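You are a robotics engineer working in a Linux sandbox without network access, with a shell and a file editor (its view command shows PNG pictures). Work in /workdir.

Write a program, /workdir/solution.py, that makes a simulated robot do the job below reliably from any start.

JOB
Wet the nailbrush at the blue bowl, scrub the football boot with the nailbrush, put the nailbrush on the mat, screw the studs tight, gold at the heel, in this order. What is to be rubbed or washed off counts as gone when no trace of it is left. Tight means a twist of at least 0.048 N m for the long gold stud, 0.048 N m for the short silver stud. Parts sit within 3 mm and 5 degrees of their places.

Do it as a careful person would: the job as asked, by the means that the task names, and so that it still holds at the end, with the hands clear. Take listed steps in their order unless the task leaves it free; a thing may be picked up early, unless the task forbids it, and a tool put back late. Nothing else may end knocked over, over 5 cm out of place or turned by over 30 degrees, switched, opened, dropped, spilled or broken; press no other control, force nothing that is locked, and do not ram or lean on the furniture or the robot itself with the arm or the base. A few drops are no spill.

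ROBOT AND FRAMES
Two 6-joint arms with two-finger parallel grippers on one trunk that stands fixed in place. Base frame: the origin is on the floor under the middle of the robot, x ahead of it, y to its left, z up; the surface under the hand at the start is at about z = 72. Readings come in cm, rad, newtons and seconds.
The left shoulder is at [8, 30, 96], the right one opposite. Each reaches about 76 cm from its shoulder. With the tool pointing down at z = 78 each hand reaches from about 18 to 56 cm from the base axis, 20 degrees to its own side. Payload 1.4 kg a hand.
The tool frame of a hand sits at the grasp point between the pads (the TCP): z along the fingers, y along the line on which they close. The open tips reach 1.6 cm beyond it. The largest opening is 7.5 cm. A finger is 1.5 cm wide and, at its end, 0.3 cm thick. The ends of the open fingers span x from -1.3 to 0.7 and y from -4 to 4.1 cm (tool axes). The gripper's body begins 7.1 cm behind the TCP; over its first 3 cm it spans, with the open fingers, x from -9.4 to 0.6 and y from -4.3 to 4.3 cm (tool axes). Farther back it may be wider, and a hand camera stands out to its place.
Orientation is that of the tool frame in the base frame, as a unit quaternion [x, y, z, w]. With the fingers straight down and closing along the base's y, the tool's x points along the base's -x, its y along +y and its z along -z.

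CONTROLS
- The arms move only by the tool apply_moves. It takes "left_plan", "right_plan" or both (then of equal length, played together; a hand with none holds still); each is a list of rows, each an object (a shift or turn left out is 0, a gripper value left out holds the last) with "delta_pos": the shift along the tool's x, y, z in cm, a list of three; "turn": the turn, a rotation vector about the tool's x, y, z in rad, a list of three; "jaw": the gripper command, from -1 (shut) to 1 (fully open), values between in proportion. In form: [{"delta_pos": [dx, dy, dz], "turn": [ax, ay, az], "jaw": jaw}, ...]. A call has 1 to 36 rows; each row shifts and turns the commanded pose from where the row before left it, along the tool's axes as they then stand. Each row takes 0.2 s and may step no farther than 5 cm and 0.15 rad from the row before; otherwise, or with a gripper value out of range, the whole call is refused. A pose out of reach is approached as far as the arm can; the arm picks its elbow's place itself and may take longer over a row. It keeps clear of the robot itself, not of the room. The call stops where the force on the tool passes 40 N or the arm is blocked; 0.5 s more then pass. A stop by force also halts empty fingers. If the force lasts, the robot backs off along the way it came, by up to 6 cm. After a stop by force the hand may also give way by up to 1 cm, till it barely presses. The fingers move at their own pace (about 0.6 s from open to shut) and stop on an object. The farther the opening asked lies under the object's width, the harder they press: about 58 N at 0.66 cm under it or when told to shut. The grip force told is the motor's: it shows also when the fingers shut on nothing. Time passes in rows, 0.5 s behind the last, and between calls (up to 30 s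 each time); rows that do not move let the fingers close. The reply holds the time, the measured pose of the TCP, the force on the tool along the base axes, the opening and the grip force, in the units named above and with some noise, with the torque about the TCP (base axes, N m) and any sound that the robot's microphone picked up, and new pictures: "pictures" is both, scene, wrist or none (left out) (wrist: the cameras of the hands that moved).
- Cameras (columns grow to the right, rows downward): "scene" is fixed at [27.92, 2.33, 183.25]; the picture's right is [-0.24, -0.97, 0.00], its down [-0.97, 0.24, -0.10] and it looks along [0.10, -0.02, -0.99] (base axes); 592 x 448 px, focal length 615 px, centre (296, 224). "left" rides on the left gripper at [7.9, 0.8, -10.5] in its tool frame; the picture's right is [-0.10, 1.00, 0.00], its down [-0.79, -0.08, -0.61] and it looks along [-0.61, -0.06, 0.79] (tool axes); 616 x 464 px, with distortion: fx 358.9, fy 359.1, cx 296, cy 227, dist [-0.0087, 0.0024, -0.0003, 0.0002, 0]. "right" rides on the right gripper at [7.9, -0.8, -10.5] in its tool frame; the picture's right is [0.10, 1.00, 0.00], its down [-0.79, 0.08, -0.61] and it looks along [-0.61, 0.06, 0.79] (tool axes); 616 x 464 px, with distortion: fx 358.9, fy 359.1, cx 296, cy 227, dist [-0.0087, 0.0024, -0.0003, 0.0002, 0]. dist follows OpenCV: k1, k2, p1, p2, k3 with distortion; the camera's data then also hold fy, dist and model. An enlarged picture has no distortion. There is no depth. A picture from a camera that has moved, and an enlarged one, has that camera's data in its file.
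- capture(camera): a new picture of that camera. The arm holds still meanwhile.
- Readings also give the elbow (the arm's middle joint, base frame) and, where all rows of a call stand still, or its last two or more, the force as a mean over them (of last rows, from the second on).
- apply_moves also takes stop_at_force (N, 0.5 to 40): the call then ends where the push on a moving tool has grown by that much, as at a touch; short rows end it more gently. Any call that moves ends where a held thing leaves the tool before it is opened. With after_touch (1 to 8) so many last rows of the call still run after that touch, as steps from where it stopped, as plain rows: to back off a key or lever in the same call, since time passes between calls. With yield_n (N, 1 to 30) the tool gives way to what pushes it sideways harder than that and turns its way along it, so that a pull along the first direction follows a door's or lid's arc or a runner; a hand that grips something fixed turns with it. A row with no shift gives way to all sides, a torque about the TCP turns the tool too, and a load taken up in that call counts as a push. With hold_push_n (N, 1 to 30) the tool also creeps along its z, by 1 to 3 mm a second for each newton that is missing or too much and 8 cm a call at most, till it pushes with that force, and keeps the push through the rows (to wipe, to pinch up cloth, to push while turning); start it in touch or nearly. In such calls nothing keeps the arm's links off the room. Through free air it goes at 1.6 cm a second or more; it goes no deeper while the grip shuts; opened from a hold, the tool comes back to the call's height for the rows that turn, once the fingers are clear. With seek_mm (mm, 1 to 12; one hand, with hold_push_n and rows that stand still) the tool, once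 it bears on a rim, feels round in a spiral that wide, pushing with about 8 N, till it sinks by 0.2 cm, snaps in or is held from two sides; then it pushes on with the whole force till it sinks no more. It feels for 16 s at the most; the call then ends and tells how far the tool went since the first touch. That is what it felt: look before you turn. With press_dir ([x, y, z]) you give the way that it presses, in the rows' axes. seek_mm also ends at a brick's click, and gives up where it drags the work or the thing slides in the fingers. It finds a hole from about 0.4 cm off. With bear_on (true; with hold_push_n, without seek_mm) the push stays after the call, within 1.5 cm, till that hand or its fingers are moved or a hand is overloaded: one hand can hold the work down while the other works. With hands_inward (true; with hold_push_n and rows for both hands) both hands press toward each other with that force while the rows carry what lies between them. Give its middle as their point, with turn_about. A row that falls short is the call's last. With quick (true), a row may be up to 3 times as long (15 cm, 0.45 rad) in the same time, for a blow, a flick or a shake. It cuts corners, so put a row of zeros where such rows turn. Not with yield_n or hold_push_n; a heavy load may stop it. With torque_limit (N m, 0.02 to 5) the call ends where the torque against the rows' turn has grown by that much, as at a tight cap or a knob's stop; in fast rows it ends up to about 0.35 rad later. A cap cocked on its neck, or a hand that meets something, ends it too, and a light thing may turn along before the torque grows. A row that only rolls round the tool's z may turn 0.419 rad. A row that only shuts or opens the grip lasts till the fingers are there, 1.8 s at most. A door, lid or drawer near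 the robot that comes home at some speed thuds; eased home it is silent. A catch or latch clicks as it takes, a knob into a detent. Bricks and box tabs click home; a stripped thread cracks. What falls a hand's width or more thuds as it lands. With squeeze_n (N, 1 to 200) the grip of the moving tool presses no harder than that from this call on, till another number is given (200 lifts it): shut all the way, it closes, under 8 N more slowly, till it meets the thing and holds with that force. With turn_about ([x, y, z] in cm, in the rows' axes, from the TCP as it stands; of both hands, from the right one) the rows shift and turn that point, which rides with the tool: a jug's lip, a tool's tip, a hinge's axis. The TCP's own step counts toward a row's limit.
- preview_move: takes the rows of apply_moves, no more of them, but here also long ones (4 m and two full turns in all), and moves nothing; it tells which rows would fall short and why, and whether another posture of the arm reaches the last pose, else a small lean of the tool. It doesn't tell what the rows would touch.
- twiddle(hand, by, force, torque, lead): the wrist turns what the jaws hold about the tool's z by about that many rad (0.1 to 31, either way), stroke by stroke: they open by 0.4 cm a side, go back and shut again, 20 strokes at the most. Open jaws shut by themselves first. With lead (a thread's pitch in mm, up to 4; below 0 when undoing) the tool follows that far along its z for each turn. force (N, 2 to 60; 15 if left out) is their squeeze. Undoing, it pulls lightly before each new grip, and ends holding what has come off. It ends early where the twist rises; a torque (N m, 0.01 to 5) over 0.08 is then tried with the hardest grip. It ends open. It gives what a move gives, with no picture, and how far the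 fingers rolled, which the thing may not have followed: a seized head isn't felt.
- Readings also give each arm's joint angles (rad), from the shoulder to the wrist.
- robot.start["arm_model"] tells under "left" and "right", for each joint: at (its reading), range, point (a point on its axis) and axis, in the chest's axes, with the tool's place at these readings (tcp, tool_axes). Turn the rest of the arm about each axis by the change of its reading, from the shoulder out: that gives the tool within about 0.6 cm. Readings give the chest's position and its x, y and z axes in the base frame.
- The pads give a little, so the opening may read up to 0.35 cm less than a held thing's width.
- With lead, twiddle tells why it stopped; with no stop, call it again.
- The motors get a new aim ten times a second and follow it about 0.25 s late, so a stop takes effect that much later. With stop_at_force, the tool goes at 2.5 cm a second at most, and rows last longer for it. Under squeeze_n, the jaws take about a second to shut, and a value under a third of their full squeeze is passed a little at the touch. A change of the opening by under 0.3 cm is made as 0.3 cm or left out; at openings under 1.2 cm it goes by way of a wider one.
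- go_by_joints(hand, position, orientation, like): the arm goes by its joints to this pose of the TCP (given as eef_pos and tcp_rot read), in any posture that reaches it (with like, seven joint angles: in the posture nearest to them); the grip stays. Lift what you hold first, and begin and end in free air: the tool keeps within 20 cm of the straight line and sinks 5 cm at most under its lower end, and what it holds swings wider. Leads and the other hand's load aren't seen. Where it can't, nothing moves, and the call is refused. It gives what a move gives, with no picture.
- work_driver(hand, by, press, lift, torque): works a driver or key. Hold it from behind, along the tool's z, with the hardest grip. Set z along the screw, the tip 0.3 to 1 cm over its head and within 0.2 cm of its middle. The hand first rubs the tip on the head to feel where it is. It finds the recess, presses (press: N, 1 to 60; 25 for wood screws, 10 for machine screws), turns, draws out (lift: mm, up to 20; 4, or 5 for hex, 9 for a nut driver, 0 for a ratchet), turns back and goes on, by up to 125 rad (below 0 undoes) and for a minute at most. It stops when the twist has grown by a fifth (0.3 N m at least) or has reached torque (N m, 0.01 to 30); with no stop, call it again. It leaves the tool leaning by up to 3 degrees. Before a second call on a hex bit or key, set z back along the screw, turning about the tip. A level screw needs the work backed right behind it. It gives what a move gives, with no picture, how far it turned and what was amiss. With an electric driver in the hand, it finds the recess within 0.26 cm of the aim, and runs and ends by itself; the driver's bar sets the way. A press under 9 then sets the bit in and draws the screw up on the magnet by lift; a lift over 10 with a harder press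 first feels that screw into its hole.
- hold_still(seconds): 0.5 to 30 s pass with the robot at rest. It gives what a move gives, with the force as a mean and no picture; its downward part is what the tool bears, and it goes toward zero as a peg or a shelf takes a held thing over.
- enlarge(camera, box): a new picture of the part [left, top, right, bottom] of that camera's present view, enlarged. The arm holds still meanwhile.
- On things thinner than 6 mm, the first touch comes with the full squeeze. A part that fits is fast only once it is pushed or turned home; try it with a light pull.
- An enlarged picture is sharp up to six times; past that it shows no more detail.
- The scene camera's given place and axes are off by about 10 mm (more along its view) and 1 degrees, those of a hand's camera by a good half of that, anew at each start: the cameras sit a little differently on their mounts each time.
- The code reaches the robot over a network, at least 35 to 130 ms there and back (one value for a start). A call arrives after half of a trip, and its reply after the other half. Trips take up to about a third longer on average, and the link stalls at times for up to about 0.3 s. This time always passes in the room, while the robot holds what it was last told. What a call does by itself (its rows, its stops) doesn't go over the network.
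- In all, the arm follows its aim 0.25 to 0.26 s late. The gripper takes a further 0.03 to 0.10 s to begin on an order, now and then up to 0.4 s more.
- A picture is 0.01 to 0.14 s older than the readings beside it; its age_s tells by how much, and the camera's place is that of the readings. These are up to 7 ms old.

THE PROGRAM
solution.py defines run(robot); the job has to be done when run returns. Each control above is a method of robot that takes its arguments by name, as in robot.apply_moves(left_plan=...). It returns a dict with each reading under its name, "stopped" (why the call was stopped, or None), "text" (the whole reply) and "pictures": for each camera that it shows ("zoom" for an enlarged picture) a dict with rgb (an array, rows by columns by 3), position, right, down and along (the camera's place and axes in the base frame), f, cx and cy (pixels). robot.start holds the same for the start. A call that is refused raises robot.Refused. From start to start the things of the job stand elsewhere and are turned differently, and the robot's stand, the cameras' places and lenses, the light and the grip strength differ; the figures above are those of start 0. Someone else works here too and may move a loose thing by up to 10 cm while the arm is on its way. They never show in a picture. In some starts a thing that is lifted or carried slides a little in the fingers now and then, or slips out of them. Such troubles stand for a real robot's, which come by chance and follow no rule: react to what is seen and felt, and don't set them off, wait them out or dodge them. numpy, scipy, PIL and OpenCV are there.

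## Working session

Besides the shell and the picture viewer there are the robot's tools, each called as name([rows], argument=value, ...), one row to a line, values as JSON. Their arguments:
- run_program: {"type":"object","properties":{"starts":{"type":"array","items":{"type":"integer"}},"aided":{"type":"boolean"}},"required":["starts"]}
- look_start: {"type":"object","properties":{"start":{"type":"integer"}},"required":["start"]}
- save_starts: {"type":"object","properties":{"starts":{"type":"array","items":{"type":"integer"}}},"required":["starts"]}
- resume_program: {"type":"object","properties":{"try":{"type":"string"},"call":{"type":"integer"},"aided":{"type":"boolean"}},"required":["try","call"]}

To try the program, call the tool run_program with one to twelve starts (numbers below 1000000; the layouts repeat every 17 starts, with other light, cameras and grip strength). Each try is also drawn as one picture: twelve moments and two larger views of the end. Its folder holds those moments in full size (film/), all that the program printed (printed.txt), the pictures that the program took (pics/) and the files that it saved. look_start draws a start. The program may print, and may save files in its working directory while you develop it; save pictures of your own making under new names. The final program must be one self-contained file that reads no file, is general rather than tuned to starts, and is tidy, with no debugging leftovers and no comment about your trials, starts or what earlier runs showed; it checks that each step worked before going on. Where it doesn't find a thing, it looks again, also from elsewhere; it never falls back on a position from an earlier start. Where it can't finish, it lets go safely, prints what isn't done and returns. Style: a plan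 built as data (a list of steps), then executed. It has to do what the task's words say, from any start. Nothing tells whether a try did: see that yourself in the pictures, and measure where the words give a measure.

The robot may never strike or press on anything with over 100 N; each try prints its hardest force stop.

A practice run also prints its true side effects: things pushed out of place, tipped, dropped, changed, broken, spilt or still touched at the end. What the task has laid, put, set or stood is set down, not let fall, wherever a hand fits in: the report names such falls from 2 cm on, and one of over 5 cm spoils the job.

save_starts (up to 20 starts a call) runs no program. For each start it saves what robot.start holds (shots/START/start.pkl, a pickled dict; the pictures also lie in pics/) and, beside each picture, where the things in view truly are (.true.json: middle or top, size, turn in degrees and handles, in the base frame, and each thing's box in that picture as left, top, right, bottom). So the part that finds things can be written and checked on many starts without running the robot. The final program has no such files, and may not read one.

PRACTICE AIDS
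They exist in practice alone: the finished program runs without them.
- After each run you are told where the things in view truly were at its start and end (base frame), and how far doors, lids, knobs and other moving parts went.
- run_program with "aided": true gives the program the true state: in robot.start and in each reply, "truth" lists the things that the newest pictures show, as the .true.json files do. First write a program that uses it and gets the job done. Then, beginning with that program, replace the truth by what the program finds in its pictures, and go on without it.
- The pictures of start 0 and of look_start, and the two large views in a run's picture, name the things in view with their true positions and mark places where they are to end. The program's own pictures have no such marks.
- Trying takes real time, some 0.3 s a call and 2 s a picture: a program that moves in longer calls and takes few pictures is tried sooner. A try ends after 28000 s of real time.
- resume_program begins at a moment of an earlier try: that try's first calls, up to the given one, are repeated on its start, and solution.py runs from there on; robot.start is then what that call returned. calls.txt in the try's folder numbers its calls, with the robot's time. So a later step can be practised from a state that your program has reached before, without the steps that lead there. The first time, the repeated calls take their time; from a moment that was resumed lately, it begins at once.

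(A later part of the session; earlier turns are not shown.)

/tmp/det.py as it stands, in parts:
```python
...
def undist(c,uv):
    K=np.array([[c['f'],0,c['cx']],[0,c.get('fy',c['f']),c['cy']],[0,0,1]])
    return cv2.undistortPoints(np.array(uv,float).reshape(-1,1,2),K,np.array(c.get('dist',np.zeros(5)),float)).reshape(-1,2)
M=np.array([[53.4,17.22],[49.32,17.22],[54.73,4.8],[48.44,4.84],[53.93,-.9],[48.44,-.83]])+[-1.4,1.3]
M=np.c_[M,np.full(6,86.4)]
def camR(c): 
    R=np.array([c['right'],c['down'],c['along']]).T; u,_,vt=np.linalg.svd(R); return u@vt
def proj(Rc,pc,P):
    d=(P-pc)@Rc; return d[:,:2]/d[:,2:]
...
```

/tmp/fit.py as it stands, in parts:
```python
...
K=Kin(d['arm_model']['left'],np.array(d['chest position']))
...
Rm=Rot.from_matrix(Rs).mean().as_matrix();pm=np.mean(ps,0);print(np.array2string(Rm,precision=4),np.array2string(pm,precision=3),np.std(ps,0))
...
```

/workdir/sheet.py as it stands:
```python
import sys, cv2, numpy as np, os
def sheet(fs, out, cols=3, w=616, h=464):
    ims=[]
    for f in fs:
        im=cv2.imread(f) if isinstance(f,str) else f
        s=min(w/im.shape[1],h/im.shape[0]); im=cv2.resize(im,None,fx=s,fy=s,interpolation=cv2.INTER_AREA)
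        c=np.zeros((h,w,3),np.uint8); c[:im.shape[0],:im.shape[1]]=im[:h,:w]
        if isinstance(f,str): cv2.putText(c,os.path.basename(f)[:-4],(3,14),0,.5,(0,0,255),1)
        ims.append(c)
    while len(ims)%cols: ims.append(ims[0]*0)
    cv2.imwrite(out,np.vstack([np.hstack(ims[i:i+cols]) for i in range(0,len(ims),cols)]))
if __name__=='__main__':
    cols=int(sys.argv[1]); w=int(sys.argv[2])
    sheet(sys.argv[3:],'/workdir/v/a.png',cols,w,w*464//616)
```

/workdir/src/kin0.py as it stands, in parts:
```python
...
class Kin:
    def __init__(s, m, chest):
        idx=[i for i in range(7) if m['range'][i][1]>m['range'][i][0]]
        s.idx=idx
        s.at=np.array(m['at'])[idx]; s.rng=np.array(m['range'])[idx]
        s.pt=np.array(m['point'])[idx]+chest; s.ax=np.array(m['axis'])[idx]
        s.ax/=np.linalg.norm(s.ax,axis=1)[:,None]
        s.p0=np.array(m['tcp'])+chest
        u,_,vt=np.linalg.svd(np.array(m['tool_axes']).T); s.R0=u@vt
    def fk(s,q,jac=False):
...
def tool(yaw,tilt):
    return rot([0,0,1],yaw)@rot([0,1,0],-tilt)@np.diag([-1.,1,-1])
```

View /workdir/v/a.png

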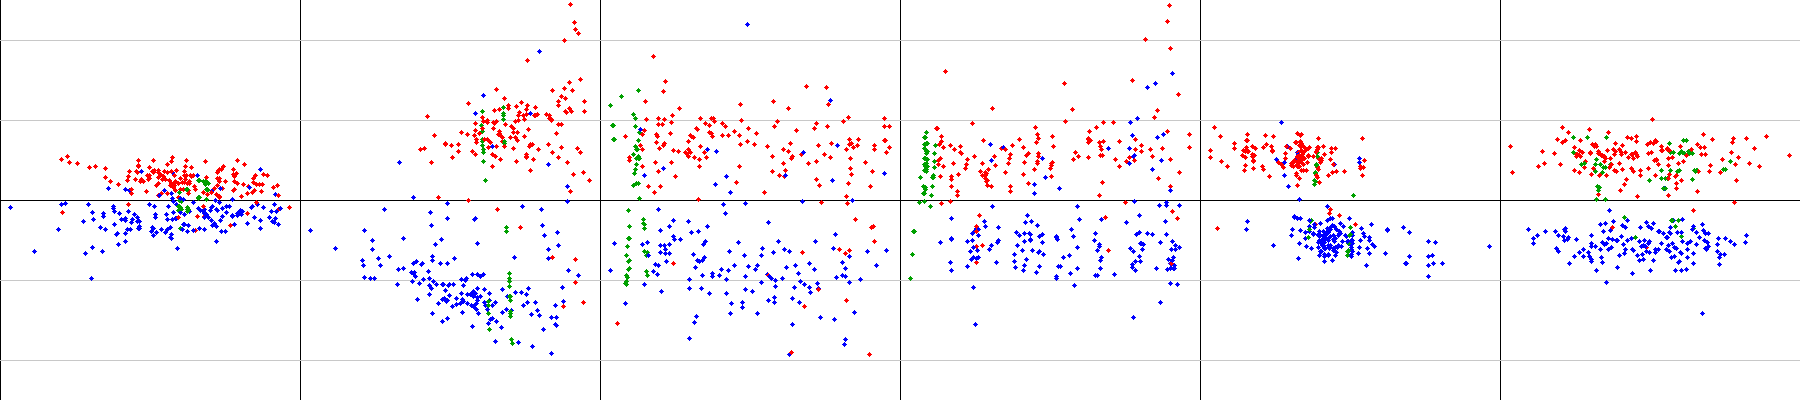

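```bash
cd /workdir && cat > /tmp/tip.py <<'EOF'
import sys,glob,json; sys.path.insert(0,'/workdir/src'); sys.path.insert(0,'/tmp');sys.path.insert(0,'/workdir')
from det import *
from sheet import sheet
np.set_printoptions(linewidth=200,suppress=True,precision=2)
tips=pickle.load(open('/tmp/tips.pkl','rb'))
def find(mx,c):
    Z=4
    big=cv2.resize(mx.astype(np.float32),None,fx=Z,fy=Z,interpolation=cv2.INTER_CUBIC)
    level=0.5*(np.median(mx[230:300,260:330])+50)
    n,lab=cv2.connectedComponents((big<level).astype(np.uint8))
    out=[]
    for side in (-1,1):
        # seed well inside the finger
        cols=np.arange(120,215) if side<0 else np.arange(385,470)
        ids=lab[290*Z,cols*Z];i=np.bincount(ids[ids>0]).argmax()
        yy,xx=np.nonzero(lab[:290*Z]==i);k=(xx<296*Z) if side<0 else (xx>296*Z);yy,xx=yy[k],xx[k]
        t=yy+side*0.25*xx;k=t<t.min()+3*Z
        out.append(((xx[k].mean()+.5)/Z-.5,(yy[k].mean()+.5)/Z-.5))
    return np.array(out)
ims=[];res={}
for (st,h),(mx,c) in tips.items():
    uv=find(mx,c);xy=undist(c,uv);res[st,h]=xy
    for u,v in uv:
        a=cv2.getRectSubPix(mx,(31,31),(float(u),float(v)+8));a=cv2.cvtColor(cv2.resize(a,None,fx=5,fy=5,interpolation=cv2.INTER_CUBIC),cv2.COLOR_GRAY2BGR);cv2.circle(a,(77,37),2,(0,0,255),-1);ims.append(a)
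    print(st,h,uv.ravel(),np.degrees(np.arctan2(*(xy[1]-xy[0])[::-1])).round(2),(7.75/np.linalg.norm(xy[1]-xy[0])).round(2))
sheet(ims,'v/a.png',12,155,155)
pickle.dump(res,open('/tmp/tipxy.pkl','wb'))
EOF
python3 /tmp/tip.py
```

```text
0 left [175.16 197.34 377.28 179.74] -4.97 13.7
0 right [190.96 164.1  410.75 183.  ] 4.91 12.6
20 left [189.26 198.9  389.96 181.84] -4.85 13.8
20 right [207.2  183.29 408.81 200.45] 4.86 13.74
21 left [200.   198.55 399.56 182.06] -4.72 13.88
21 right [188.   163.48 399.86 181.44] 4.85 13.07
22 left [198.75 203.63 389.63 187.42] -4.85 14.51
22 right [211.35 183.25 396.73 198.64] 4.74 14.94
23 left [200.61 192.4  408.32 175.95] -4.53 13.34
23 right [186.33 176.54 379.99 193.83] 5.1 14.3
24 left [192.64 192.1  403.46 172.65] -5.27 13.13
24 right [202.47 176.14 399.77 192.54] 4.75 14.04
27 left [200.21 188.43 381.25 171.58] -5.31 15.29
27 right [189.07 191.39 381.32 206.1 ] 4.37 14.42
28 left [192.82 190.37 394.07 172.86] -4.97 13.76
28 right [182.61 168.93 402.5  188.9 ] 5.19 12.59
29 left [183.42 176.08 412.12 154.93] -5.28 12.1
29 right [197.48 188.8  407.87 206.97] 4.93 13.16
31 left [181.84 200.68 380.4  184.18] -4.75 13.95
31 right [170.37 192.62 379.98 210.85] 4.97 13.21
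32 left [191.9  207.87 380.24 193.08] -4.48 14.71
32 right [191.86 187.82 385.01 202.34] 4.3 14.35
33 left [190.48 190.12 406.95 171.17] -5.0 12.79
33 right [197.81 187.14 392.5  206.13] 5.57 14.21
```

View /workdir/v/a.png

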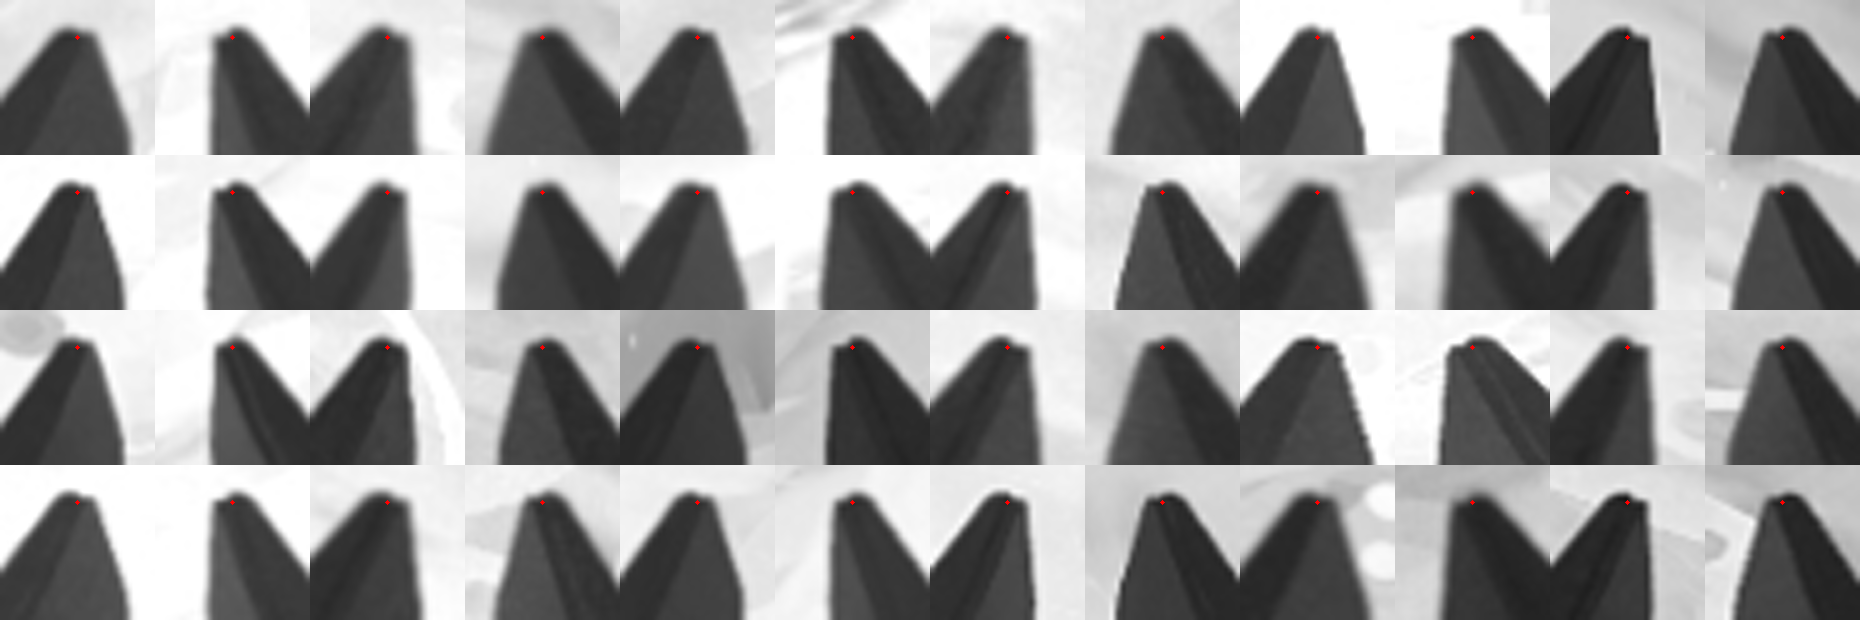

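```bash
cd /workdir && cat > /tmp/fit2.py <<'EOF'
exec(open('/tmp/fit.py').read().split('for st in (0,17,11):')[0])
obs2,M3=pickle.load(open('/tmp/obs2.pkl','rb'))
tipxy=pickle.load(open('/tmp/tipxy.pkl','rb'))
M3=M3[:6]+[50,9,0]
for o in obs:
    f=lambda x:(proj(Rot.from_rotvec(x[:3]).as_matrix()@camR(o['c']),o['c']['position']+x[3:],M3[o['ids']])-o['xy']).ravel()*360
    s=least_squares(f,o['x']);o['x']=s.x;o['res']=s.fun
    o['Rt']=Rot.from_rotvec(o['x'][:3]).as_matrix()@camR(o['c']);o['pt']=o['c']['position']+o['x'][3:]
print('res',np.mean([np.std(o['res']) for o in obs if len(o['ids'])==6]))
pt0=K.pt.copy();p00=K.p0.copy()
for st in (0,17,11):
  O=[o for o in obs if o['st']==st]
  for name,W,camr,ln in [('shift',2,.01,1e-3),('camrot',.01,.1,1e-3),('links',.01,.01,1),('all',2,.02,.2)]:
    def res(x,raw=False):
        out=[]
        K.pt=pt0.copy();K.p0=p00.copy()
        for j,i in ((0,2),(1,3)):
            u=pt0[i]-pt0[i-1];u=u/np.linalg.norm(u)*x[27+j];K.pt[i:]+=u;K.p0+=u
        for o in O:
            q=o['q']+x[:6]+x[12:18]*(o['g']-[0,8,5,0,0,0])-x[18:24]*np.clip(o['e']/np.array([.004,.015,.012,.012,.008,.008]),-1,1)
            p,R=K.fk(q)
            pc=p+R@(pm+x[6:9]);Rc=R@Rm@Rot.from_rotvec(x[9:12]).as_matrix()
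            dr=Rot.from_matrix(o['Rt']@Rc.T).as_rotvec()
            dp=o['pt']-x[24:27]-pc+np.cross(dr,p-pc)
            out.append(np.r_[dp,dr*20])
        if raw: return np.array(out)
        return np.r_[np.ravel(out)/.05,x[:6]/.04,x[6:9]/.7,x[9:12]/camr,x[12:18]/.002,x[18:24]/.003,x[24:27]/W,x[27:]/ln]
    s=least_squares(res,np.zeros(29));x=s.x;r=res(x,True)
    print(st,name,'%.0f'%(2*s.cost),'mm',r[:,:3].std(0)*10,'deg',np.degrees(r[:,3:].std(0)/20),'off',np.degrees(x[:6]),'cam',x[6:9],np.degrees(x[9:12]),'W',x[24:27],x[27:])
    if name=='all':
        print('    sag',np.degrees(x[12:18]),'lash',np.degrees(x[18:24]))
        if st in(0,11):
            xy=tipxy[0 if st==0 else 28,'left'];Rc=Rm@Rot.from_rotvec(x[9:12]).as_matrix();rays=np.c_[xy,[1,1]]@Rc.T
            k=np.linalg.lstsq(np.c_[-rays[0],rays[1]],[0,7.75,0],rcond=None)[0];print('   tips',pm+x[6:9]+rays*k[:,None])
EOF
python3 /tmp/fit2.py
```

```text
[[-0.0974 -0.7874 -0.6087]
 [ 0.9952 -0.0772 -0.0594]
 [-0.0002 -0.6116  0.7911]] [  7.958   0.772 -10.576] [0.02 0.04 0.02]
res 0.10852228180706916
0 shift 418 mm [0.36 0.49 1.11] deg [0.1  0.16 0.17] off [ 0.39 -0.15  0.66 -1.03  1.26  1.38] cam [-0.35  0.83  0.25] [ 0.24 -0.42 -0.58] W [-0.17 -0.22  0.16] [ 0. -0.]
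0 camrot 424 mm [0.37 0.46 1.12] deg [0.09 0.17 0.17] off [ 0.7  -0.29  0.6  -0.87  1.27 -0.35] cam [-0.3   0.37  0.19] [ 0.25  0.89 -2.1 ] W [-0. -0.  0.] [ 0. -0.]
0 links 411 mm [0.39 0.45 1.13] deg [0.1  0.15 0.17] off [ 0.68  0.27  0.31 -0.87  1.26  1.63] cam [-0.35  0.78  0.18] [ 0.24 -0.32 -0.51] W [ 0. -0. -0.] [ 0.16 -0.25]
0 all 400 mm [0.32 0.43 1.13] deg [0.11 0.14 0.17] off [ 0.39  0.04  0.53 -0.9   1.26  0.96] cam [-0.32  0.75  0.13] [ 0.24 -0.16 -0.91] W [ 0.16 -0.37  0.04] [ 0.01 -0.36]
    sag [ 0.   -0.02 -0.22  0.16  0.05 -0.  ] lash [0.19 0.01 0.06 0.06 0.13 0.07]
   tips [[ 0.55 -3.93  1.21]
 [ 0.67  3.82  1.28]]
17 shift 193 mm [0.24 0.36 0.84] deg [0.07 0.09 0.16] off [ 0.69  0.48  0.33 -1.27  1.21  1.54] cam [-0.06  0.16  1.  ] [ 0.02  0.1  -0.06] W [-0.34  0.16  0.34] [ 0. -0.]
17 camrot 206 mm [0.17 0.36 0.84] deg [0.07 0.12 0.16] off [ 0.74 -0.45  0.63 -0.79  1.26  0.5 ] cam [ 0.02 -0.03  1.07] [ 0.05  0.73 -0.93] W [-0.  0. -0.] [-0. -0.]
17 links 190 mm [0.18 0.35 0.86] deg [0.08 0.08 0.16] off [ 0.69  0.33  0.17 -0.83  1.19  1.54] cam [-0.01  0.18  0.97] [ 0.02  0.11 -0.05] W [-0.  0.  0.] [ 0.12 -0.31]
17 all 190 mm [0.21 0.35 0.85] deg [0.08 0.08 0.16] off [ 0.69  0.43  0.21 -1.02  1.2   1.31] cam [-0.03  0.12  0.99] [ 0.02  0.25 -0.24] W [-0.18  0.08  0.15] [ 0.09 -0.17]
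    sag [ 0.   -0.02 -0.03  0.1   0.02 -0.  ] lash [0.16 0.03 0.04 0.05 0.1  0.07]
11 shift 302 mm [0.43 0.55 0.86] deg [0.08 0.18 0.14] off [ 0.68  0.37  0.2   4.27  0.86 -0.92] cam [-0.03  0.3   0.62] [-0.17  0.09  0.09] W [1.96 0.2  0.09] [ 0. -0.]
11 camrot 961 mm [0.95 1.65 1.06] deg [0.27 0.14 0.14] off [-0.55  4.11 -3.24  4.43  0.91 -1.17] cam [-0.61  0.5  -0.09] [-0.18 -0.84  0.47] W [ 0.03 -0.    0.01] [0. 0.]
11 links 592 mm [0.84 1.16 0.98] deg [0.18 0.13 0.14] off [-0.38  1.04 -0.91  4.78  0.92 -1.85] cam [-0.11  0.4   1.4 ] [-0.29 -0.28 -0.16] W [ 0.01  0.   -0.  ] [0.86 0.77]
11 all 283 mm [0.36 0.52 0.87] deg [0.09 0.16 0.14] off [ 0.66  0.5  -0.06  4.59  0.85 -0.88] cam [0.02 0.33 0.53] [-0.18  0.06  0.14] W [ 2.33  0.02 -0.17] [ 0.1  -0.42]
    sag [-0.   -0.03 -0.08  0.14  0.   -0.  ] lash [0.17 0.09 0.03 0.04 0.07 0.06]
   tips [[ 0.95 -3.6   1.86]
 [ 0.95  4.15  1.86]]
```

```bash
cd /workdir && cat > /tmp/ba2.py <<'EOF'
import sys,glob,json; sys.path.insert(0,'/workdir/src'); sys.path.insert(0,'/tmp')
from det import *
np.set_printoptions(linewidth=200,suppress=True,precision=3)
obs1,M2=pickle.load(open('/tmp/obs.pkl','rb'))
obs,M3=pickle.load(open('/tmp/obs2.pkl','rb'))
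for o in obs1: o['b']=np.array([50,9,0]);o['nr']=0
S=M2-[50,9,0]
def pose(o,M,k=0):
    def f(x):
        return (proj(Rot.from_rotvec(x[:3]).as_matrix()@camR(o['c']),o['c']['position']+x[3:],M[o['ids']]+o['b'])-o['xy']).ravel()*360
    s=least_squares(f,o['x'],method='lm');o['x']=s.x;o['res']=s.fun;return s.fun
V=[o for o in obs if o['nr']>=3 and len(o['ids'])-o['nr']>=5]+[o for o in obs1 if o['tag']=='view' and len(o['ids'])==6]
print(len(V))
def mk(x):
    m=np.vstack([S,M3[6:]]);m[:6,:2]+=x[:12].reshape(6,2);m[6:,2]+=x[12];m[:6,2]+=x[13:19];m[6:,0]+=x[19:25];m[7:11,1]+=x[25:29];return m
pri=np.r_[[1]*12,1,[.01]*6,[.003]*6,[.003]*4]
x=np.zeros(29)
for pri in (pri,np.r_[[1]*12,1,[.1]*6,[.1]*6,[.1]*4]):
    s=least_squares(lambda x:np.r_[np.concatenate([pose(o,mk(x)) for o in V]),x/pri*.1],x,loss='soft_l1',f_scale=.2,max_nfev=8);x=s.x
    print(mk(x).T,np.std(s.fun),np.median(np.abs(s.fun)))
    print([round(float(np.std(o['res'])),2) for o in V])
EOF
python3 /tmp/ba2.py
```

```text
37
[[  2.007  -2.077   3.312  -2.947   2.497  -2.971 -12.509 -12.505 -12.486 -12.496 -12.5   -12.498]
 [  9.563   9.568  -2.892  -2.869  -8.557  -8.547 -12.5    -7.509  -2.539   2.455   7.496  12.5  ]
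 [ 86.419  86.414  86.388  86.396  86.381  86.378  73.802  73.802  73.802  73.802  73.802  73.802]] 0.11787842107682313 0.04554157305626583
[0.22, 0.08, 0.05, 0.09, 0.06, 0.1, 0.07, 0.08, 0.07, 0.06, 0.09, 0.06, 0.07, 0.07, 0.07, 0.1, 0.06, 0.06, 0.06, 0.06, 0.07, 0.08, 0.13, 0.12, 0.05, 0.04, 0.1, 0.03, 0.03, 0.07, 0.04, 0.07, 0.04, 0.05, 0.06, 0.06, 0.05]
[[  2.014  -2.075   3.322  -2.944   2.502  -2.968 -12.518 -12.511 -12.489 -12.495 -12.501 -12.484]
 [  9.581   9.588  -2.889  -2.866  -8.558  -8.552 -12.5    -7.516  -2.539   2.454   7.469  12.5  ]
 [ 86.415  86.409  86.392  86.394  86.39   86.38   73.801  73.801  73.801  73.801  73.801  73.801]] 0.06303432184034354 0.036420830149164196
[0.13, 0.07, 0.05, 0.07, 0.04, 0.07, 0.06, 0.07, 0.07, 0.05, 0.08, 0.05, 0.05, 0.05, 0.04, 0.07, 0.05, 0.05, 0.06, 0.04, 0.06, 0.06, 0.1, 0.09, 0.05, 0.04, 0.11, 0.03, 0.03, 0.07, 0.04, 0.07, 0.04, 0.05, 0.06, 0.06, 0.04]
```

```bash
cd /workdir
cat > src/p1_core.py <<'EOF'
import itertools

import cv2
import numpy as np
from scipy import ndimage
from scipy.optimize import least_squares
from scipy.spatial.transform import Rotation

UP = np.array([0.0, 0.0, 1.0])
DEG = np.pi / 180


class Trouble(Exception):
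    """A step could not be done."""


# ---------------------------------------------------------------- geometry

def unit(v):
    v = np.asarray(v, float)
    return v / np.linalg.norm(v, axis=-1, keepdims=True)


def wrap(angle, period=2 * np.pi):
    return (angle + period / 2) % period - period / 2


def spin(axis, angle):
    """Rotation matrices about one unit axis, for one angle or an array of them."""
    x, y, z = axis
    k = np.array([[0, -z, y], [z, 0, -x], [-y, x, 0]], float)
    a = np.asarray(angle, float)[..., None, None]
    return np.eye(3) + np.sin(a) * k + (1 - np.cos(a)) * (k @ k)


def from_vector(v):
    return Rotation.from_rotvec(v).as_matrix()


def to_vector(R):
    return Rotation.from_matrix(R).as_rotvec()


def attitude(yaw, lean):
    """Tool axes with a level closing line; lean > 0 points the fingers toward yaw, camera underneath."""
    return spin(UP, yaw) @ spin((0, -1, 0), lean) @ np.diag([-1.0, 1.0, -1.0])


def heading(v):
    return np.arctan2(v[..., 1], v[..., 0])


def level(yaw):
    yaw = np.asarray(yaw, float)
    return np.stack([np.cos(yaw), np.sin(yaw), 0 * yaw], -1)


def between(a, b, step=4.0, turn=0.13, about=(0, 0, 0)):
    """Poses after a up to b; the tool point `about` goes in a straight line."""
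    (p0, R0), (p1, R1) = a, b
    s0, s1 = p0 + R0 @ about, p1 + R1 @ about
    v = to_vector(R0.T @ R1)
    n = max(1, int(np.ceil(max(np.linalg.norm(s1 - s0) / step, np.linalg.norm(v) / turn))))
    t = np.arange(1, n + 1)[:, None] / n
    R = R0 @ from_vector(t * v)
    return list(zip(s0 + t * (s1 - s0) - R @ about, R))


def stack(poses):
    return np.array([p for p, _ in poses]), np.array([R for _, R in poses])


# ---------------------------------------------------------------- cameras

class View:
    """A picture with the pose and lens of its camera."""

    def __init__(self, picture, pose=None):
        self.rgb = picture["rgb"]
        self.focal = np.array([picture["f"], picture.get("fy", picture["f"])])
        self.centre = np.array([picture["cx"], picture["cy"]])
        self.dist = np.array(picture.get("dist", np.zeros(5)), float)
        u, _, vt = np.linalg.svd(np.array([picture[k] for k in ("right", "down", "along")], float).T)
        self.p, self.R = pose or (np.array(picture["position"], float), u @ vt)
        self.size = np.array(self.rgb.shape[1::-1])

    def _bend(self, xy):
        r2 = np.minimum((xy ** 2).sum(-1, keepdims=True), 2.0)
        return 1 + self.dist[0] * r2 + self.dist[1] * r2 ** 2

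    def pixels(self, points):
        d = (np.asarray(points, float) - self.p) @ self.R
        xy = d[..., :2] / np.maximum(d[..., 2:], 0.1)
        return xy * self._bend(xy) * self.focal + self.centre

    def slopes(self, pixels):
        xy = (np.asarray(pixels, float) - self.centre) / self.focal
        return xy / self._bend(xy)

    def rays(self, pixels):
        xy = self.slopes(pixels)
        return unit(np.concatenate([xy, np.ones_like(xy[..., :1])], -1)) @ self.R.T

    def on_plane(self, pixels, z):
        d = self.rays(pixels)
        return self.p + d * (z - self.p[2]) / np.minimum(d[..., 2:], -1e-3)

    def inside(self, pixels, border=0):
        return ((pixels >= border) & (pixels <= self.size - 1 - border)).all(-1)

    def scale(self, point):
        """Pixels per cm at a point."""
        return self.focal[0] / ((point - self.p) @ self.R[:, 2])


# ---------------------------------------------------------------- arm kinematics

class Chain:
    """Nominal kinematics: a swivel, three parallel joints and a two-axis wrist."""

    def __init__(self, model, chest):
        self.index = [i for i, (lo, hi) in enumerate(model["range"]) if hi > lo]
        self.home = np.array(model["at"])[self.index]
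        self.range = np.array(model["range"])[self.index]
        self.points = np.array(model["point"])[self.index] + chest
        self.axes = unit(np.array(model["axis"])[self.index])
        self.tcp = np.array(model["tcp"]) + chest
        u, _, vt = np.linalg.svd(np.array(model["tool_axes"]).T)
        self.tool = u @ vt
        P, A = self.points, self.axes
        self.wrist = P[4] + A[4] * ((P[5] - P[4]) @ A[4])
        self.out = np.cross(A[1], UP)

    def forward(self, q):
        """TCP, tool axes, joint points and joint axes; q may hold many postures."""
        q = np.asarray(q, float)
        R, t = np.eye(3), np.zeros(3)
        points, axes = [], []
        for i, (point, axis) in enumerate(zip(self.points, self.axes)):
            place = R @ point + t
            R = R @ spin(axis, q[..., i] - self.home[i])
            t = place - R @ point
            points.append(place + 0 * t)
            axes.append(R @ axis)
        return R @ self.tcp + t, R @ self.tool, np.stack(points, -2), np.stack(axes, -2)

    def jacobian(self, q, about=(0, 0, 0)):
        p, R, points, axes = self.forward(q)
        return np.vstack([np.cross(axes, p + R @ about - points).T, axes.T])

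    def inverse(self, p, R):
        """Joint angles with the elbow up; NaN where the pose is out of reach."""
        P, A = self.points, self.axes

        def flat(v):
            return v @ self.out + 1j * v[..., 2]

        def swept(axis, a, b):
            return np.arctan2(np.cross(a, b) @ axis, (a * b).sum(-1) - (a @ axis) * (b @ axis))

        wrist = p + R @ (self.tool.T @ (self.wrist - self.tcp))
        swivel = swept(A[0], self.wrist - P[0], wrist - P[0])
        back = spin(A[0], -swivel)
        rest = back @ R @ self.tool.T
        roll_axis = rest @ A[5]
        side = np.cross(A[4], A[5]) @ A[1]
        yaw = (np.arcsin(np.clip(roll_axis @ A[1], -1, 1)) - np.arcsin(A[5] @ A[1])) * np.sign(side)
        yawed = spin(A[4], yaw)
        pitch = swept(A[1], yawed @ A[5], roll_axis)
        pitched = spin(A[1], pitch)
        roll = swept(A[5], A[4], np.swapaxes(pitched @ yawed, -1, -2) @ rest @ A[4])
        wrist = (back @ (wrist - P[0])[..., None])[..., 0] + P[0]
        span = flat(wrist - pitched @ (self.wrist - P[3]) - P[1])
        upper, fore = flat(P[2] - P[1]), flat(P[3] - P[2])
        cosine = (abs(span) ** 2 - abs(upper) ** 2 - abs(fore) ** 2) / (2 * abs(upper) * abs(fore))
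        fold = np.where(abs(cosine) < 1, np.arccos(np.clip(cosine, -1, 1)), np.nan)
        elbow = fold + np.angle(fore / upper)
        shoulder = np.angle((upper + fore * np.exp(-1j * elbow)) * np.conj(span))
        return self.home + np.stack([swivel, shoulder, elbow, pitch - shoulder - elbow, yaw, roll], -1)

    def margin(self, q):
        """How far (rad) a posture is from the joints' ends and from the stretched elbow."""
        P = self.points
        straight = self.home[2] - np.arccos(unit(P[2] - P[1]) @ unit(P[3] - P[2]))
        room = np.minimum(q - self.range[:, 0], self.range[:, 1] - q) - [0, 0, 0, 0, 0.15, 0]
        return np.nan_to_num(np.minimum(room.min(-1), (q[..., 2] - straight - 0.2) / 2), nan=-1.0)

    def shoulder_load(self, q):
        """Rough gravity torque (N m) at the shoulder."""
        _, _, P, A = self.forward(q)
        lever = ((P - P[..., 1:2, :]) * np.cross(A[..., 1:2, :], UP)).sum(-1)
        return 0.098 * (1.1 * lever[..., 2] + 0.5 * lever[..., 3] + 1.4 * lever[..., 5])
EOF
cat > src/p2_arm.py <<'EOF'


# ---------------------------------------------------------------- one soft arm with its camera

TIP = np.array([0.55, 0.0, 1.5])          # fingertip corner that the hand camera sees, tool frame
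TIP_HALF = 0.13                           # from the pad to the middle of that corner
FULL_OPENING = 7.5
BACKLASH = np.array([0.17, 0.06, 0.04, 0.04, 0.1, 0.08]) * DEG
STICKING = np.array([2.2, 3.0, 3.0, 3.0, 2.5, 2.5]) * 1e-3
# Unknowns of the calibration: joint zeros, foot shift, camera shift, camera turn, sag, backlash.
SPREAD = np.r_[[0.04] * 6, [1.5] * 3, [0.8] * 3, [0.012] * 3, 0.0005, [0.0008] * 6]


class Arm:
    """Moves the true fingertips through true poses, in spite of friction and wrong joint zeros."""

    def __init__(self, robot, side):
        self.robot, self.side = robot, side
        start = robot.start
        self.chain = Chain(start["arm_model"][side], np.array(start["chest position"]))
        self.base = self.chain.points[0]
        self.error = np.zeros(len(SPREAD))
        self.friction = np.array([[5.0, 2.4, 18.0, 13.0, 11.0, 11.0], [5.0, 2.2, 14.0, 13.0, 11.0, 11.0]]) * 1e-3
        self.sense = np.zeros(6)
        self.sightings = []
        self.tips = None
        self.jaw = 1.0
        self.q = self.chain.home
        self._read(start)
        self.aim = self.q.copy()
        view = View(start["pictures"][side])
        p, R = self.chain.forward(self.q)[:2]
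        self.mount = R.T @ (view.p - p), R.T @ view.R
        self.lens = view
        self.brightest = np.zeros(view.rgb.shape[:2], np.uint8)

    # -- model

    def _read(self, reply):
        self.reply = reply
        q = np.array(reply[self.side + "_joint angles"])[self.chain.index]
        J = self.chain.jacobian(q)[:3]
        miss = np.array(reply[self.side + "_eef_pos"]) - self.chain.forward(q)[0]
        q = q + J.T @ np.linalg.solve(J @ J.T + 500 * np.eye(3), miss)
        self.moved, self.q = q - self.q, q
        self.opening = reply[self.side + "_opening"]
        self.force = np.array(reply.get(self.side + "_mean force", reply[self.side + "_contact_force"]))
        return reply

    def _bias(self, q, sense, error):
        bias = error[:6] - (BACKLASH + error[16:]) * sense + 0 * q
        bias[..., 1] += error[15] * (self.chain.shoulder_load(q) - 8)
        return bias

    def pose_at(self, q, sense=0.0, error=None):
        error = self.error if error is None else error
        p, R = self.chain.forward(q + self._bias(q, sense, error))[:2]
        return p + error[6:9], R

    def pose(self):
        return self.pose_at(self.q, self.sense)

    def joints(self, p, R):
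        """Motor angles that put the true tool at a pose (backlash aside)."""
        q = self.chain.inverse(p - self.error[6:9], R)
        return q - self._bias(q, 0.0, self.error)

    def camera(self, pose=None, error=None):
        """Pose of the hand camera for a pose of the tool; in the tool's own frame without one."""
        error = self.error if error is None else error
        p, R = pose or (np.zeros(3), np.eye(3))
        return p + R @ (self.mount[0] + error[9:12]), R @ self.mount[1] @ from_vector(error[12:15])

    def calibrate(self):
        """Fit the arm's and the camera's errors to all landmarks seen so far and to the fingertips."""
        seen = self.sightings[-24:] + self.sightings[:-24][:12]
        q, sense = np.array([s[0] for s in seen]), np.array([s[1] for s in seen])

        def slopes(points, p, R):
            d = (points - p) @ R
            return (d[:, :2] / d[:, 2:]).ravel()

        whiten = []
        for (_, _, points, _, noise), p, R in zip(seen, *self.camera(self.pose_at(q, sense))):
            here = slopes(points, p, R)
            play = [slopes(points, p + d, R) - here for d in 0.035 * np.eye(3)]
            play += [slopes(points, p, from_vector(d) @ R) - here for d in 0.0015 * np.eye(3)]
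            spread = np.array(play).T @ np.array(play) + noise ** 2 * np.eye(len(here))
            whiten.append(np.linalg.inv(np.linalg.cholesky(spread)))
        tips = TIP + np.outer([-1, 1], [0, FULL_OPENING / 2 + TIP_HALF, 0])

        def misfit(x):
            error = x * SPREAD
            cameras = zip(*self.camera(self.pose_at(q, sense, error), error))
            parts = [w @ (slopes(s[2], *c) - s[3].ravel()) for w, s, c in zip(whiten, seen, cameras)]
            if self.tips is not None:
                parts.append((slopes(tips, *self.camera(None, error)) - self.tips.ravel()) / 0.0005)
            return np.concatenate(parts + [x])

        fit = least_squares(misfit, self.error / SPREAD, loss="soft_l1", f_scale=2.5, max_nfev=15)
        self.error = fit.x * SPREAD
        return float(np.sqrt(np.mean(fit.fun ** 2)))

    # -- pictures

    def view(self, picture):
        return View(picture, self.camera(self.pose()))

    def look(self):
        return self.view(self._read(self.robot.capture(camera=self.side))["pictures"][self.side])

    def zoom(self, point, width):
        """An enlarged picture about `width` cm wide around a point."""
        self.lens.p, self.lens.R = self.camera(self.pose())
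        size = self.lens.size
        half = size / 2 * np.clip(width * self.lens.scale(point) / size[0], 1 / 6, 1.0)
        middle = np.clip(self.lens.pixels(point), half, size - half)
        box = [float(v) for v in np.r_[middle - half, middle + half]]
        return self.view(self._read(self.robot.enlarge(camera=self.side, box=box))["pictures"]["zoom"])

    # -- motion

    def _drag(self, q, sense):
        """How far the aim has to lead each joint to keep it moving."""
        drag = np.where(sense < 0, self.friction[0], self.friction[1]) * sense
        drag[..., 1] *= np.maximum(self.chain.shoulder_load(q), 3.0)
        return drag

    def _rows(self, aims, jaws):
        rows, last = [], self.chain.forward(self.aim)[:2]
        for pose, jaw in zip(zip(*self.chain.forward(np.array(aims))[:2]), jaws):
            for p, R in between(last, pose, 4.9, 0.148):
                rows.append({"delta_pos": (last[1].T @ (p - last[0])).tolist(),
                             "turn": to_vector(last[1].T @ R).tolist(), "jaw": float(jaw)})
                last = p, R
        return rows

    def send(self, aims, jaws=None, **options):
        """Play motor aims, one to a row; True if they ran to the end."""
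        jaws = [self.jaw] * len(aims) if jaws is None else jaws
        rows = self._rows(aims, jaws)
        self.aim, self.jaw = np.array(aims[-1]), jaws[-1]
        for first in range(0, len(rows), 36):
            reply = self._read(self.robot.apply_moves(**{self.side + "_plan": rows[first:first + 36]}, **options))
            if reply["stopped"]:
                self.aim = self.q + 0.5 * self._drag(self.q, self.sense)
                return False
        ahead = (self.aim - self.q) / (0.6 * self._drag(self.q, np.ones(6)))
        self.sense = np.where(abs(self.moved) > 0.001, np.clip(ahead, -1, 1), self.sense)
        return True

    def aims(self, poses):
        """Motor aims that lead the joints through true poses."""
        path = self.joints(*stack(poses))
        if not (self.chain.margin(path) > -0.02).all():
            raise Trouble(f"the {self.side} arm cannot reach there")
        lash = BACKLASH + self.error[16:]
        sense, last, aims = self.sense, self.q - lash * self.sense, []
        for q in path:
            sense = np.clip(sense + (q - last) / 0.002, -1, 1)
            aims.append(q + lash * sense + self._drag(q, sense))
            last = q
        return list(np.clip(aims, self.chain.range[:, 0] + 0.003, self.chain.range[:, 1] - 0.003))

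    def follow(self, poses, rest=1, jaws=None, **options):
        aims = self.aims(poses)
        return self.send(aims + aims[-1:] * rest, jaws and list(jaws) + jaws[-1:] * rest, **options)

    def line(self, pose, step=4.0, turn=0.13, about=(0, 0, 0), **options):
        return self.follow(between(self.pose(), pose, step, turn, about), **options)

    def set_opening(self, width, rest=2, **options):
        self.jaw = float(np.clip(2 * width / FULL_OPENING - 1, -1, 1))
        return self.send([self.aim] * rest, **options)

    def resync(self):
        """Make the robot's aim and the one kept here the same again; in free air only."""
        p, R = self.chain.forward(self.aim)[:2]
        like = np.zeros(7)
        like[self.chain.index] = self.aim
        self._read(self.robot.go_by_joints(hand=self.side, position=p.tolist(), like=like.tolist(),
                                           orientation=Rotation.from_matrix(R).as_quat().tolist()))

    def nudge(self, shift, twist, about, weights=(1, 1, 1)):
        """A small correction by as few joints as will do, since each of them sticks and slips."""
        J = self.chain.jacobian(self.q, about)
        weight = np.r_[weights, 3.5, 3.5, 2.5]
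        A, b = J * weight[:, None], np.r_[shift, twist] * weight
        best = (b @ b * 0.8, np.zeros(6))
        for used in itertools.product((False, True), repeat=6):
            used, step = np.array(used), np.zeros(6)
            if used.any():
                B = A[:, used]
                step[used] = np.linalg.solve(B.T @ B + 2 * np.eye(used.sum()), B.T @ b)
                cost = ((A @ step - b) ** 2).sum() + 0.4 * ((B * STICKING[used]) ** 2).sum()
                best = min(best, (cost, step), key=lambda c: c[0])
        step = best[1]
        if not step.any():
            return False
        sense = np.where(step != 0, np.sign(step), self.sense)
        lead = self._drag(self.q, sense)
        stuck = (sense * (self.aim - self.q) > 0.6 * abs(lead)) & (abs(self.moved) < 0.0007)
        lead = np.where(stuck, sense * np.maximum(abs(lead), abs(self.aim - self.q)), lead)
        step = step + (BACKLASH + self.error[16:]) * (sense - self.sense)
        self.send([self.q + np.where(step != 0, step + lead, 0.5 * lead)] * 2)
        return True

    def settle(self, pose, within=0.1, about=(0, 0, 0), tries=6, weights=(1, 1, 1)):
        """Bring the tool point `about` to rest at its place in a pose; gives what is left."""
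        for attempt in range(tries + 1):
            p, R = self.pose()
            shift, twist = pose[0] - p + (pose[1] - R) @ about, to_vector(pose[1] @ R.T)
            if np.linalg.norm(shift * weights) < within and np.linalg.norm(twist) < 0.03:
                break
            if attempt == tries or not self.nudge(shift, twist, about, weights):
                break
        return shift
EOF
cat > src/p3_boot.py <<'EOF'


# ---------------------------------------------------------------- the boot on its board

# Sizes of the workpiece, from the middle of the sole; y runs toward the heel.
SOCKETS = np.array([[2.01, 9.57, 0], [-2.07, 9.57, 0], [3.32, -2.88, 0],
                    [-2.94, -2.88, 0], [2.50, -8.55, 0], [-2.97, -8.55, 0]])
RACK, BOARD, TABLE = -12.6, -13.5, -14.4
RACK_HOLES = np.array([[-12.5, y, RACK] for y in np.arange(-12.5, 13, 5)])


def dark_spots(view):
    """Middles of small black holes in a light surface."""
    value = cv2.GaussianBlur(view.rgb.astype(np.float32), (0, 0), 0.6).max(2)
    light = cv2.morphologyEx(value, cv2.MORPH_CLOSE, cv2.getStructuringElement(cv2.MORPH_ELLIPSE, (25, 25)))
    _, labels, stats, _ = cv2.connectedComponentsWithStats(((value < 0.45 * light) & (light > 110)).astype(np.uint8))
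    spots = []
    for i, (x, y, w, h, area) in enumerate(stats):
        if not (4 <= area <= 400 and view.inside(np.array([[x, y], [x + w, y + h]]), 5).all()):
            continue
        box = np.s_[y - 4:y + h + 4, x - 4:x + w + 4]
        blob = (labels[box] == i).astype(np.uint8)
        near, far = cv2.dilate(blob, np.ones((5, 5))), cv2.dilate(blob, np.ones((7, 7)))
        rim = value[box][far > near]
        if rim.min() > 90 and rim.std() < 0.13 * rim.mean():
            weight = np.clip((0.9 - value[box] / np.median(rim)) / 0.5, 0, 1) * near
            spots.append(np.array(ndimage.center_of_mass(weight)[::-1]) + (x - 4, y - 4))
    return np.array(spots).reshape(-1, 2)


def camera_fit(view, points, slopes):
    """Camera pose that fits landmarks best, and the largest miss in pixels."""
    def miss(x):
        d = (points - view.p - x[:3]) @ (from_vector(x[3:]) @ view.R)
        return np.r_[(d[:, :2] / d[:, 2:] - slopes).ravel() * view.focal[0], x[:3] * 0.03, x[3:]]

    fit = least_squares(miss, np.zeros(6), method="lm")
    return (view.p + fit.x[:3], from_vector(fit.x[3:]) @ view.R), abs(fit.fun[:-6]).max()


def match_pattern(pattern, found, fits):
    """Lay a flat pattern on found points; `fits(factor, shift)` says which layings are allowed."""
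    model, spots = pattern @ [1, 1j], found @ [1, 1j]
    best = (np.inf, None)
    for (i, j), (a, b) in itertools.product(itertools.combinations(range(len(model)), 2),
                                            itertools.permutations(range(len(spots)), 2)):
        factor = (spots[a] - spots[b]) / (model[i] - model[j])
        laid = spots[a] + factor * (model - model[i])
        if fits(factor, (laid - model).mean()):
            gaps = abs(laid[:, None] - spots)
            cost = np.minimum(gaps.min(1), 0.9).sum()
            if cost < best[0]:
                best = cost, np.where(gaps.min(1) < 0.9, gaps.argmin(1), -1)
    return best[1]


def finger_tips(arm):
    """Both open fingertips in the hand camera; the fingers are what stayed dark in every picture."""
    fine = cv2.resize(arm.brightest.astype(np.float32), None, fx=4, fy=4, interpolation=cv2.INTER_CUBIC)
    arm.lens.p, arm.lens.R = arm.camera()
    middle = 4 * arm.lens.pixels(TIP)[0]
    tips = []
    for side in (-1, 1):
        u, v = (4 * arm.lens.pixels(TIP + [0, side * FULL_OPENING / 2, 0])).astype(int)
        part = fine[v - 160:v + 280]
        labels = cv2.connectedComponents((part < (np.percentile(part[:, u - 200:u + 200], 70) + 50) / 2).astype(np.uint8))[1]
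        root = labels[-1, u - 200:u + 200]
        if not root.any():
            return None
        rows, columns = np.nonzero(labels == np.bincount(root[root > 0]).argmax())
        height = np.where(side * (columns - middle) > 0, rows + side * 0.25 * columns, np.inf)
        top = height < height.min() + 12
        if not (100 < top.sum() < 330 and rows[top].min() > 0):
            return None
        tips.append((np.array([columns[top].mean(), rows[top].mean() + v - 160]) + 0.5) / 4 - 0.5)
    return arm.lens.slopes(np.array(tips))
EOF
cat > src/dev.py <<'EOF'
"""dev helpers: load parts as one namespace, logging robot wrapper"""
import glob, os, pickle, time, sys
os.environ.setdefault('OMP_NUM_THREADS','1'); os.environ.setdefault('OPENBLAS_NUM_THREADS','1')
def source():
    return ''.join(open(f).read() for f in sorted(glob.glob('/workdir/src/p[0-9]_*.py')))
def load(g):
    for f in sorted(glob.glob('/workdir/src/p[0-9]_*.py')):
        exec(compile(open(f).read(), f, 'exec'), g)
    g['np'].set_printoptions(linewidth=220, suppress=True, precision=2)
EOF
cat > /tmp/t1.py <<'EOF'
import sys; sys.path.insert(0,'/workdir/src')
import dev,pickle; dev.load(globals())
d=pickle.load(open('/workdir/shots/0/start.pkl','rb'))
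rng=np.random.default_rng(0)
for h in ('left','right'):
    C=Chain(d['arm_model'][h],np.array(d['chest position']))
    q=rng.uniform([-1,-.5,.5,-1.4,.4,-2],[1,1.4,2.6,1.4,2.7,2],(2000,6))
    p,R,P,A=C.forward(q);q2=C.inverse(p,R);e=abs(q2-q).max(1)
    print(np.nanpercentile(e,[50,90,95,99])*1000,np.isnan(e).sum(),C.shoulder_load(C.home),C.margin(C.home),C.inverse(p[0],R[0])-q[0])
EOF
python3 /tmp/t1.py
```

```text
[   0.2     0.63    1.53 6283.2 ] 0 7.989981433686605 0.50021 [-0.   -0.    0.    6.28  0.    0.  ]
[   0.03    0.1     0.23 6283.19] 0 7.993069668677294 0.49985999999999997 [ 0. -0.  0. -0.  0.  0.]
```

```bash
cd /workdir && sed -i 's/elbow, pitch - shoulder - elbow, yaw, roll\]/elbow, wrap(pitch - shoulder - elbow), yaw, roll]/' src/p1_core.py && cat >> src/p3_boot.py <<'EOF'


class Boot:
    """The boot, sole up, with the board and the stud rack that it is mounted with."""

    def __init__(self, middle, yaw):
        self.p, self.R, self.yaw = np.array(middle, float), spin(UP, yaw), yaw
        self.sockets = self.world(SOCKETS)
        self.holes = self.world(RACK_HOLES)
        self.free = [True] * len(SOCKETS)

    def world(self, points):
        return self.p + np.asarray(points, float) @ self.R.T

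    def local(self, points):
        return (points - self.p) @ self.R

    def sight(self, arm, view):
        """Note the sockets and rack holes in a wrist picture as landmarks for the arm's calibration."""
        spots = dark_spots(view)
        if len(spots) < 4:
            return False
        slopes, sockets = view.slopes(spots), self.sockets[self.free]
        marks = np.vstack([sockets, self.holes])
        guess = View.__new__(View)
        guess.__dict__.update(view.__dict__)
        if len(arm.sightings) < 3:
            size = np.linalg.norm(self.p - view.p)
            near = np.argsort(np.linalg.norm(spots - view.pixels(self.p), axis=1))[:16]
            pairs = match_pattern(view.slopes(view.pixels(sockets)) * size, slopes[near] * size,
                                  lambda factor, shift: abs(factor - 1) < 0.22 and abs(shift) < 7)
            if pairs is None or (pairs >= 0).sum() < 5:
                return False
            (guess.p, guess.R), miss = camera_fit(view, sockets[pairs >= 0], slopes[near][pairs[pairs >= 0]])
            if miss > 1.0:
                return False
        gaps = np.linalg.norm(guess.pixels(marks)[:, None] - spots, axis=2)
        used = np.nonzero(gaps.min(1) < 13)[0]
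        while len(used) >= 4:
            seen = slopes[gaps.argmin(1)[used]]
            (guess.p, guess.R), miss = camera_fit(view, marks[used], seen)
            if miss < 0.7:
                arm.sightings.append((arm.q, arm.sense, marks[used], seen, 0.15 / view.focal[0]))
                return True
            used = np.delete(used, np.linalg.norm(guess.slopes(guess.pixels(marks[used])) - seen, axis=1).argmax())
        return False


def viewpoint(arm, target, yaw, lean, distance, row):
    """Tool pose from which the hand camera has a target at mid-width in a given picture row."""
    R = attitude(yaw, lean)
    place, axes = arm.camera()
    ray = axes @ unit([0, (row - arm.lens.centre[1]) / arm.lens.focal[1], 1])
    return target - R @ (place + distance * ray), R
EOF
cat > src/exp.py <<'EOF'
import json
LOG=[]
def truth(robot,arm=None):
    r=robot.capture(camera=arm.side if arm else 'scene'); return r['truth']
def near(T,p,name='stud'):
    c=[t for t in T if name in t['name']]
    return min(c,key=lambda t:np.linalg.norm(np.array(t['centre'])-p)) if c else None
def quick_cal(arm,boot,verbose=True):
    az=heading(boot.p-arm.base)
    p,R=arm.pose(); arm.line((p+[0,0,7],R),rest=0); arm.resync()
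    n=0
    for dy,lean,row in [(0,.15,110),(.55,.3,110),(.5,.75,130),(0,.8,130),(-.5,.7,130),(-.55,.25,110),(0,.45,110)]:
        for dist in (22,25,28,31,34,37,40):
            pose=viewpoint(arm,boot.p+boot.R@[-1.5,0,0],az+dy,lean,dist,row)
            if pose[0][2]>boot.p[2]+7 and arm.camera(pose)[0][2]>boot.p[2]+6 and arm.chain.margin(arm.joints(*pose))>.06: break
        else: continue
        arm.line(pose,rest=2); v=arm.look()
        arm.brightest=np.maximum(arm.brightest,v.rgb.max(2))
        ok=boot.sight(arm,v)
        if ok: rms=arm.calibrate()
        if verbose: print('cal',dy,lean,dist,ok,len(arm.sightings[-1][2]) if ok else 0,round(rms,2) if ok else '',arm.pose()[0]-pose[0])
    arm.tips=finger_tips(arm); rms=arm.calibrate()
    e=arm.error;print('calibrated',arm.side,arm.tips is not None,round(rms,2),'off',e[:6]/DEG,'shift',e[6:9],'cam',e[9:12],e[12:15]/DEG,'lash',(BACKLASH+e[16:])/DEG)
def save_state(name,*arms):
    pickle.dump([{k:v for k,v in a.__dict__.items() if k not in('robot','reply','lens','chain')}|{'chain':a.chain.__dict__} for a in arms],open(name,'wb'))
EOF
cat > solution.py <<'EOF'
import sys; sys.path.insert(0,'/workdir/src')
import dev,pickle,time; dev.load(globals()); exec(open('/workdir/src/exp.py').read())
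def run(robot):
    T=robot.start['truth']; b=near(T,0,'boot')['centre']
    boot=Boot([b[0],b[1],86.4],0)
    L=Arm(robot,'left'); Rr=Arm(robot,'right')
    t=time.process_time()
    quick_cal(L,boot); print('cpu',time.process_time()-t)
    rng=np.random.default_rng(0)
    az=heading(boot.p-L.base)
    for i in range(8):
        pose=(boot.p+[-4,3,8]+rng.uniform(-3,3,3),attitude(az+rng.uniform(-.5,.5),rng.uniform(.6,.85)))
        L.line(pose,rest=2); out=[L.pose()[0]-pose[0]]
        for k in range(5):
            p,R=L.pose()
            if not L.nudge(pose[0]-p,to_vector(pose[1]@R.T),(0,0,0)): break
            out.append(L.pose()[0]-pose[0])
        print('settle',[round(float(np.linalg.norm(o))*10,1) for o in out],out[0],to_vector(pose[1]@L.pose()[1].T)/DEG)
    for sg in (1,-1):
      for i in range(14):
        L.send([L.aim+sg*(.03 if i==0 else .0015)]*2)
        print('step',sg,np.round(L.moved*1000,1),np.round((L.aim-L.q)*1000,1))
    # finger from the side, seen by the other hand
    L.line((np.array([36,6,101.]),attitude(0,0)),rest=2)
    Rr.line((np.array([38,-25,100.]),attitude(0,0)),rest=0)
    Rr.line((np.array([34,-9,98.]),attitude(1.35,.95)),rest=3)
    L.set_opening(2)
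    v=Rr.look(); z=Rr.zoom(L.pose()[0]+[2,0,2],14); z2=Rr.zoom(L.pose()[0],6)
    pickle.dump((L.pose(),z.__dict__,z2.__dict__),open('finger.pkl','wb'))
EOF
```

```text
(no output)
```

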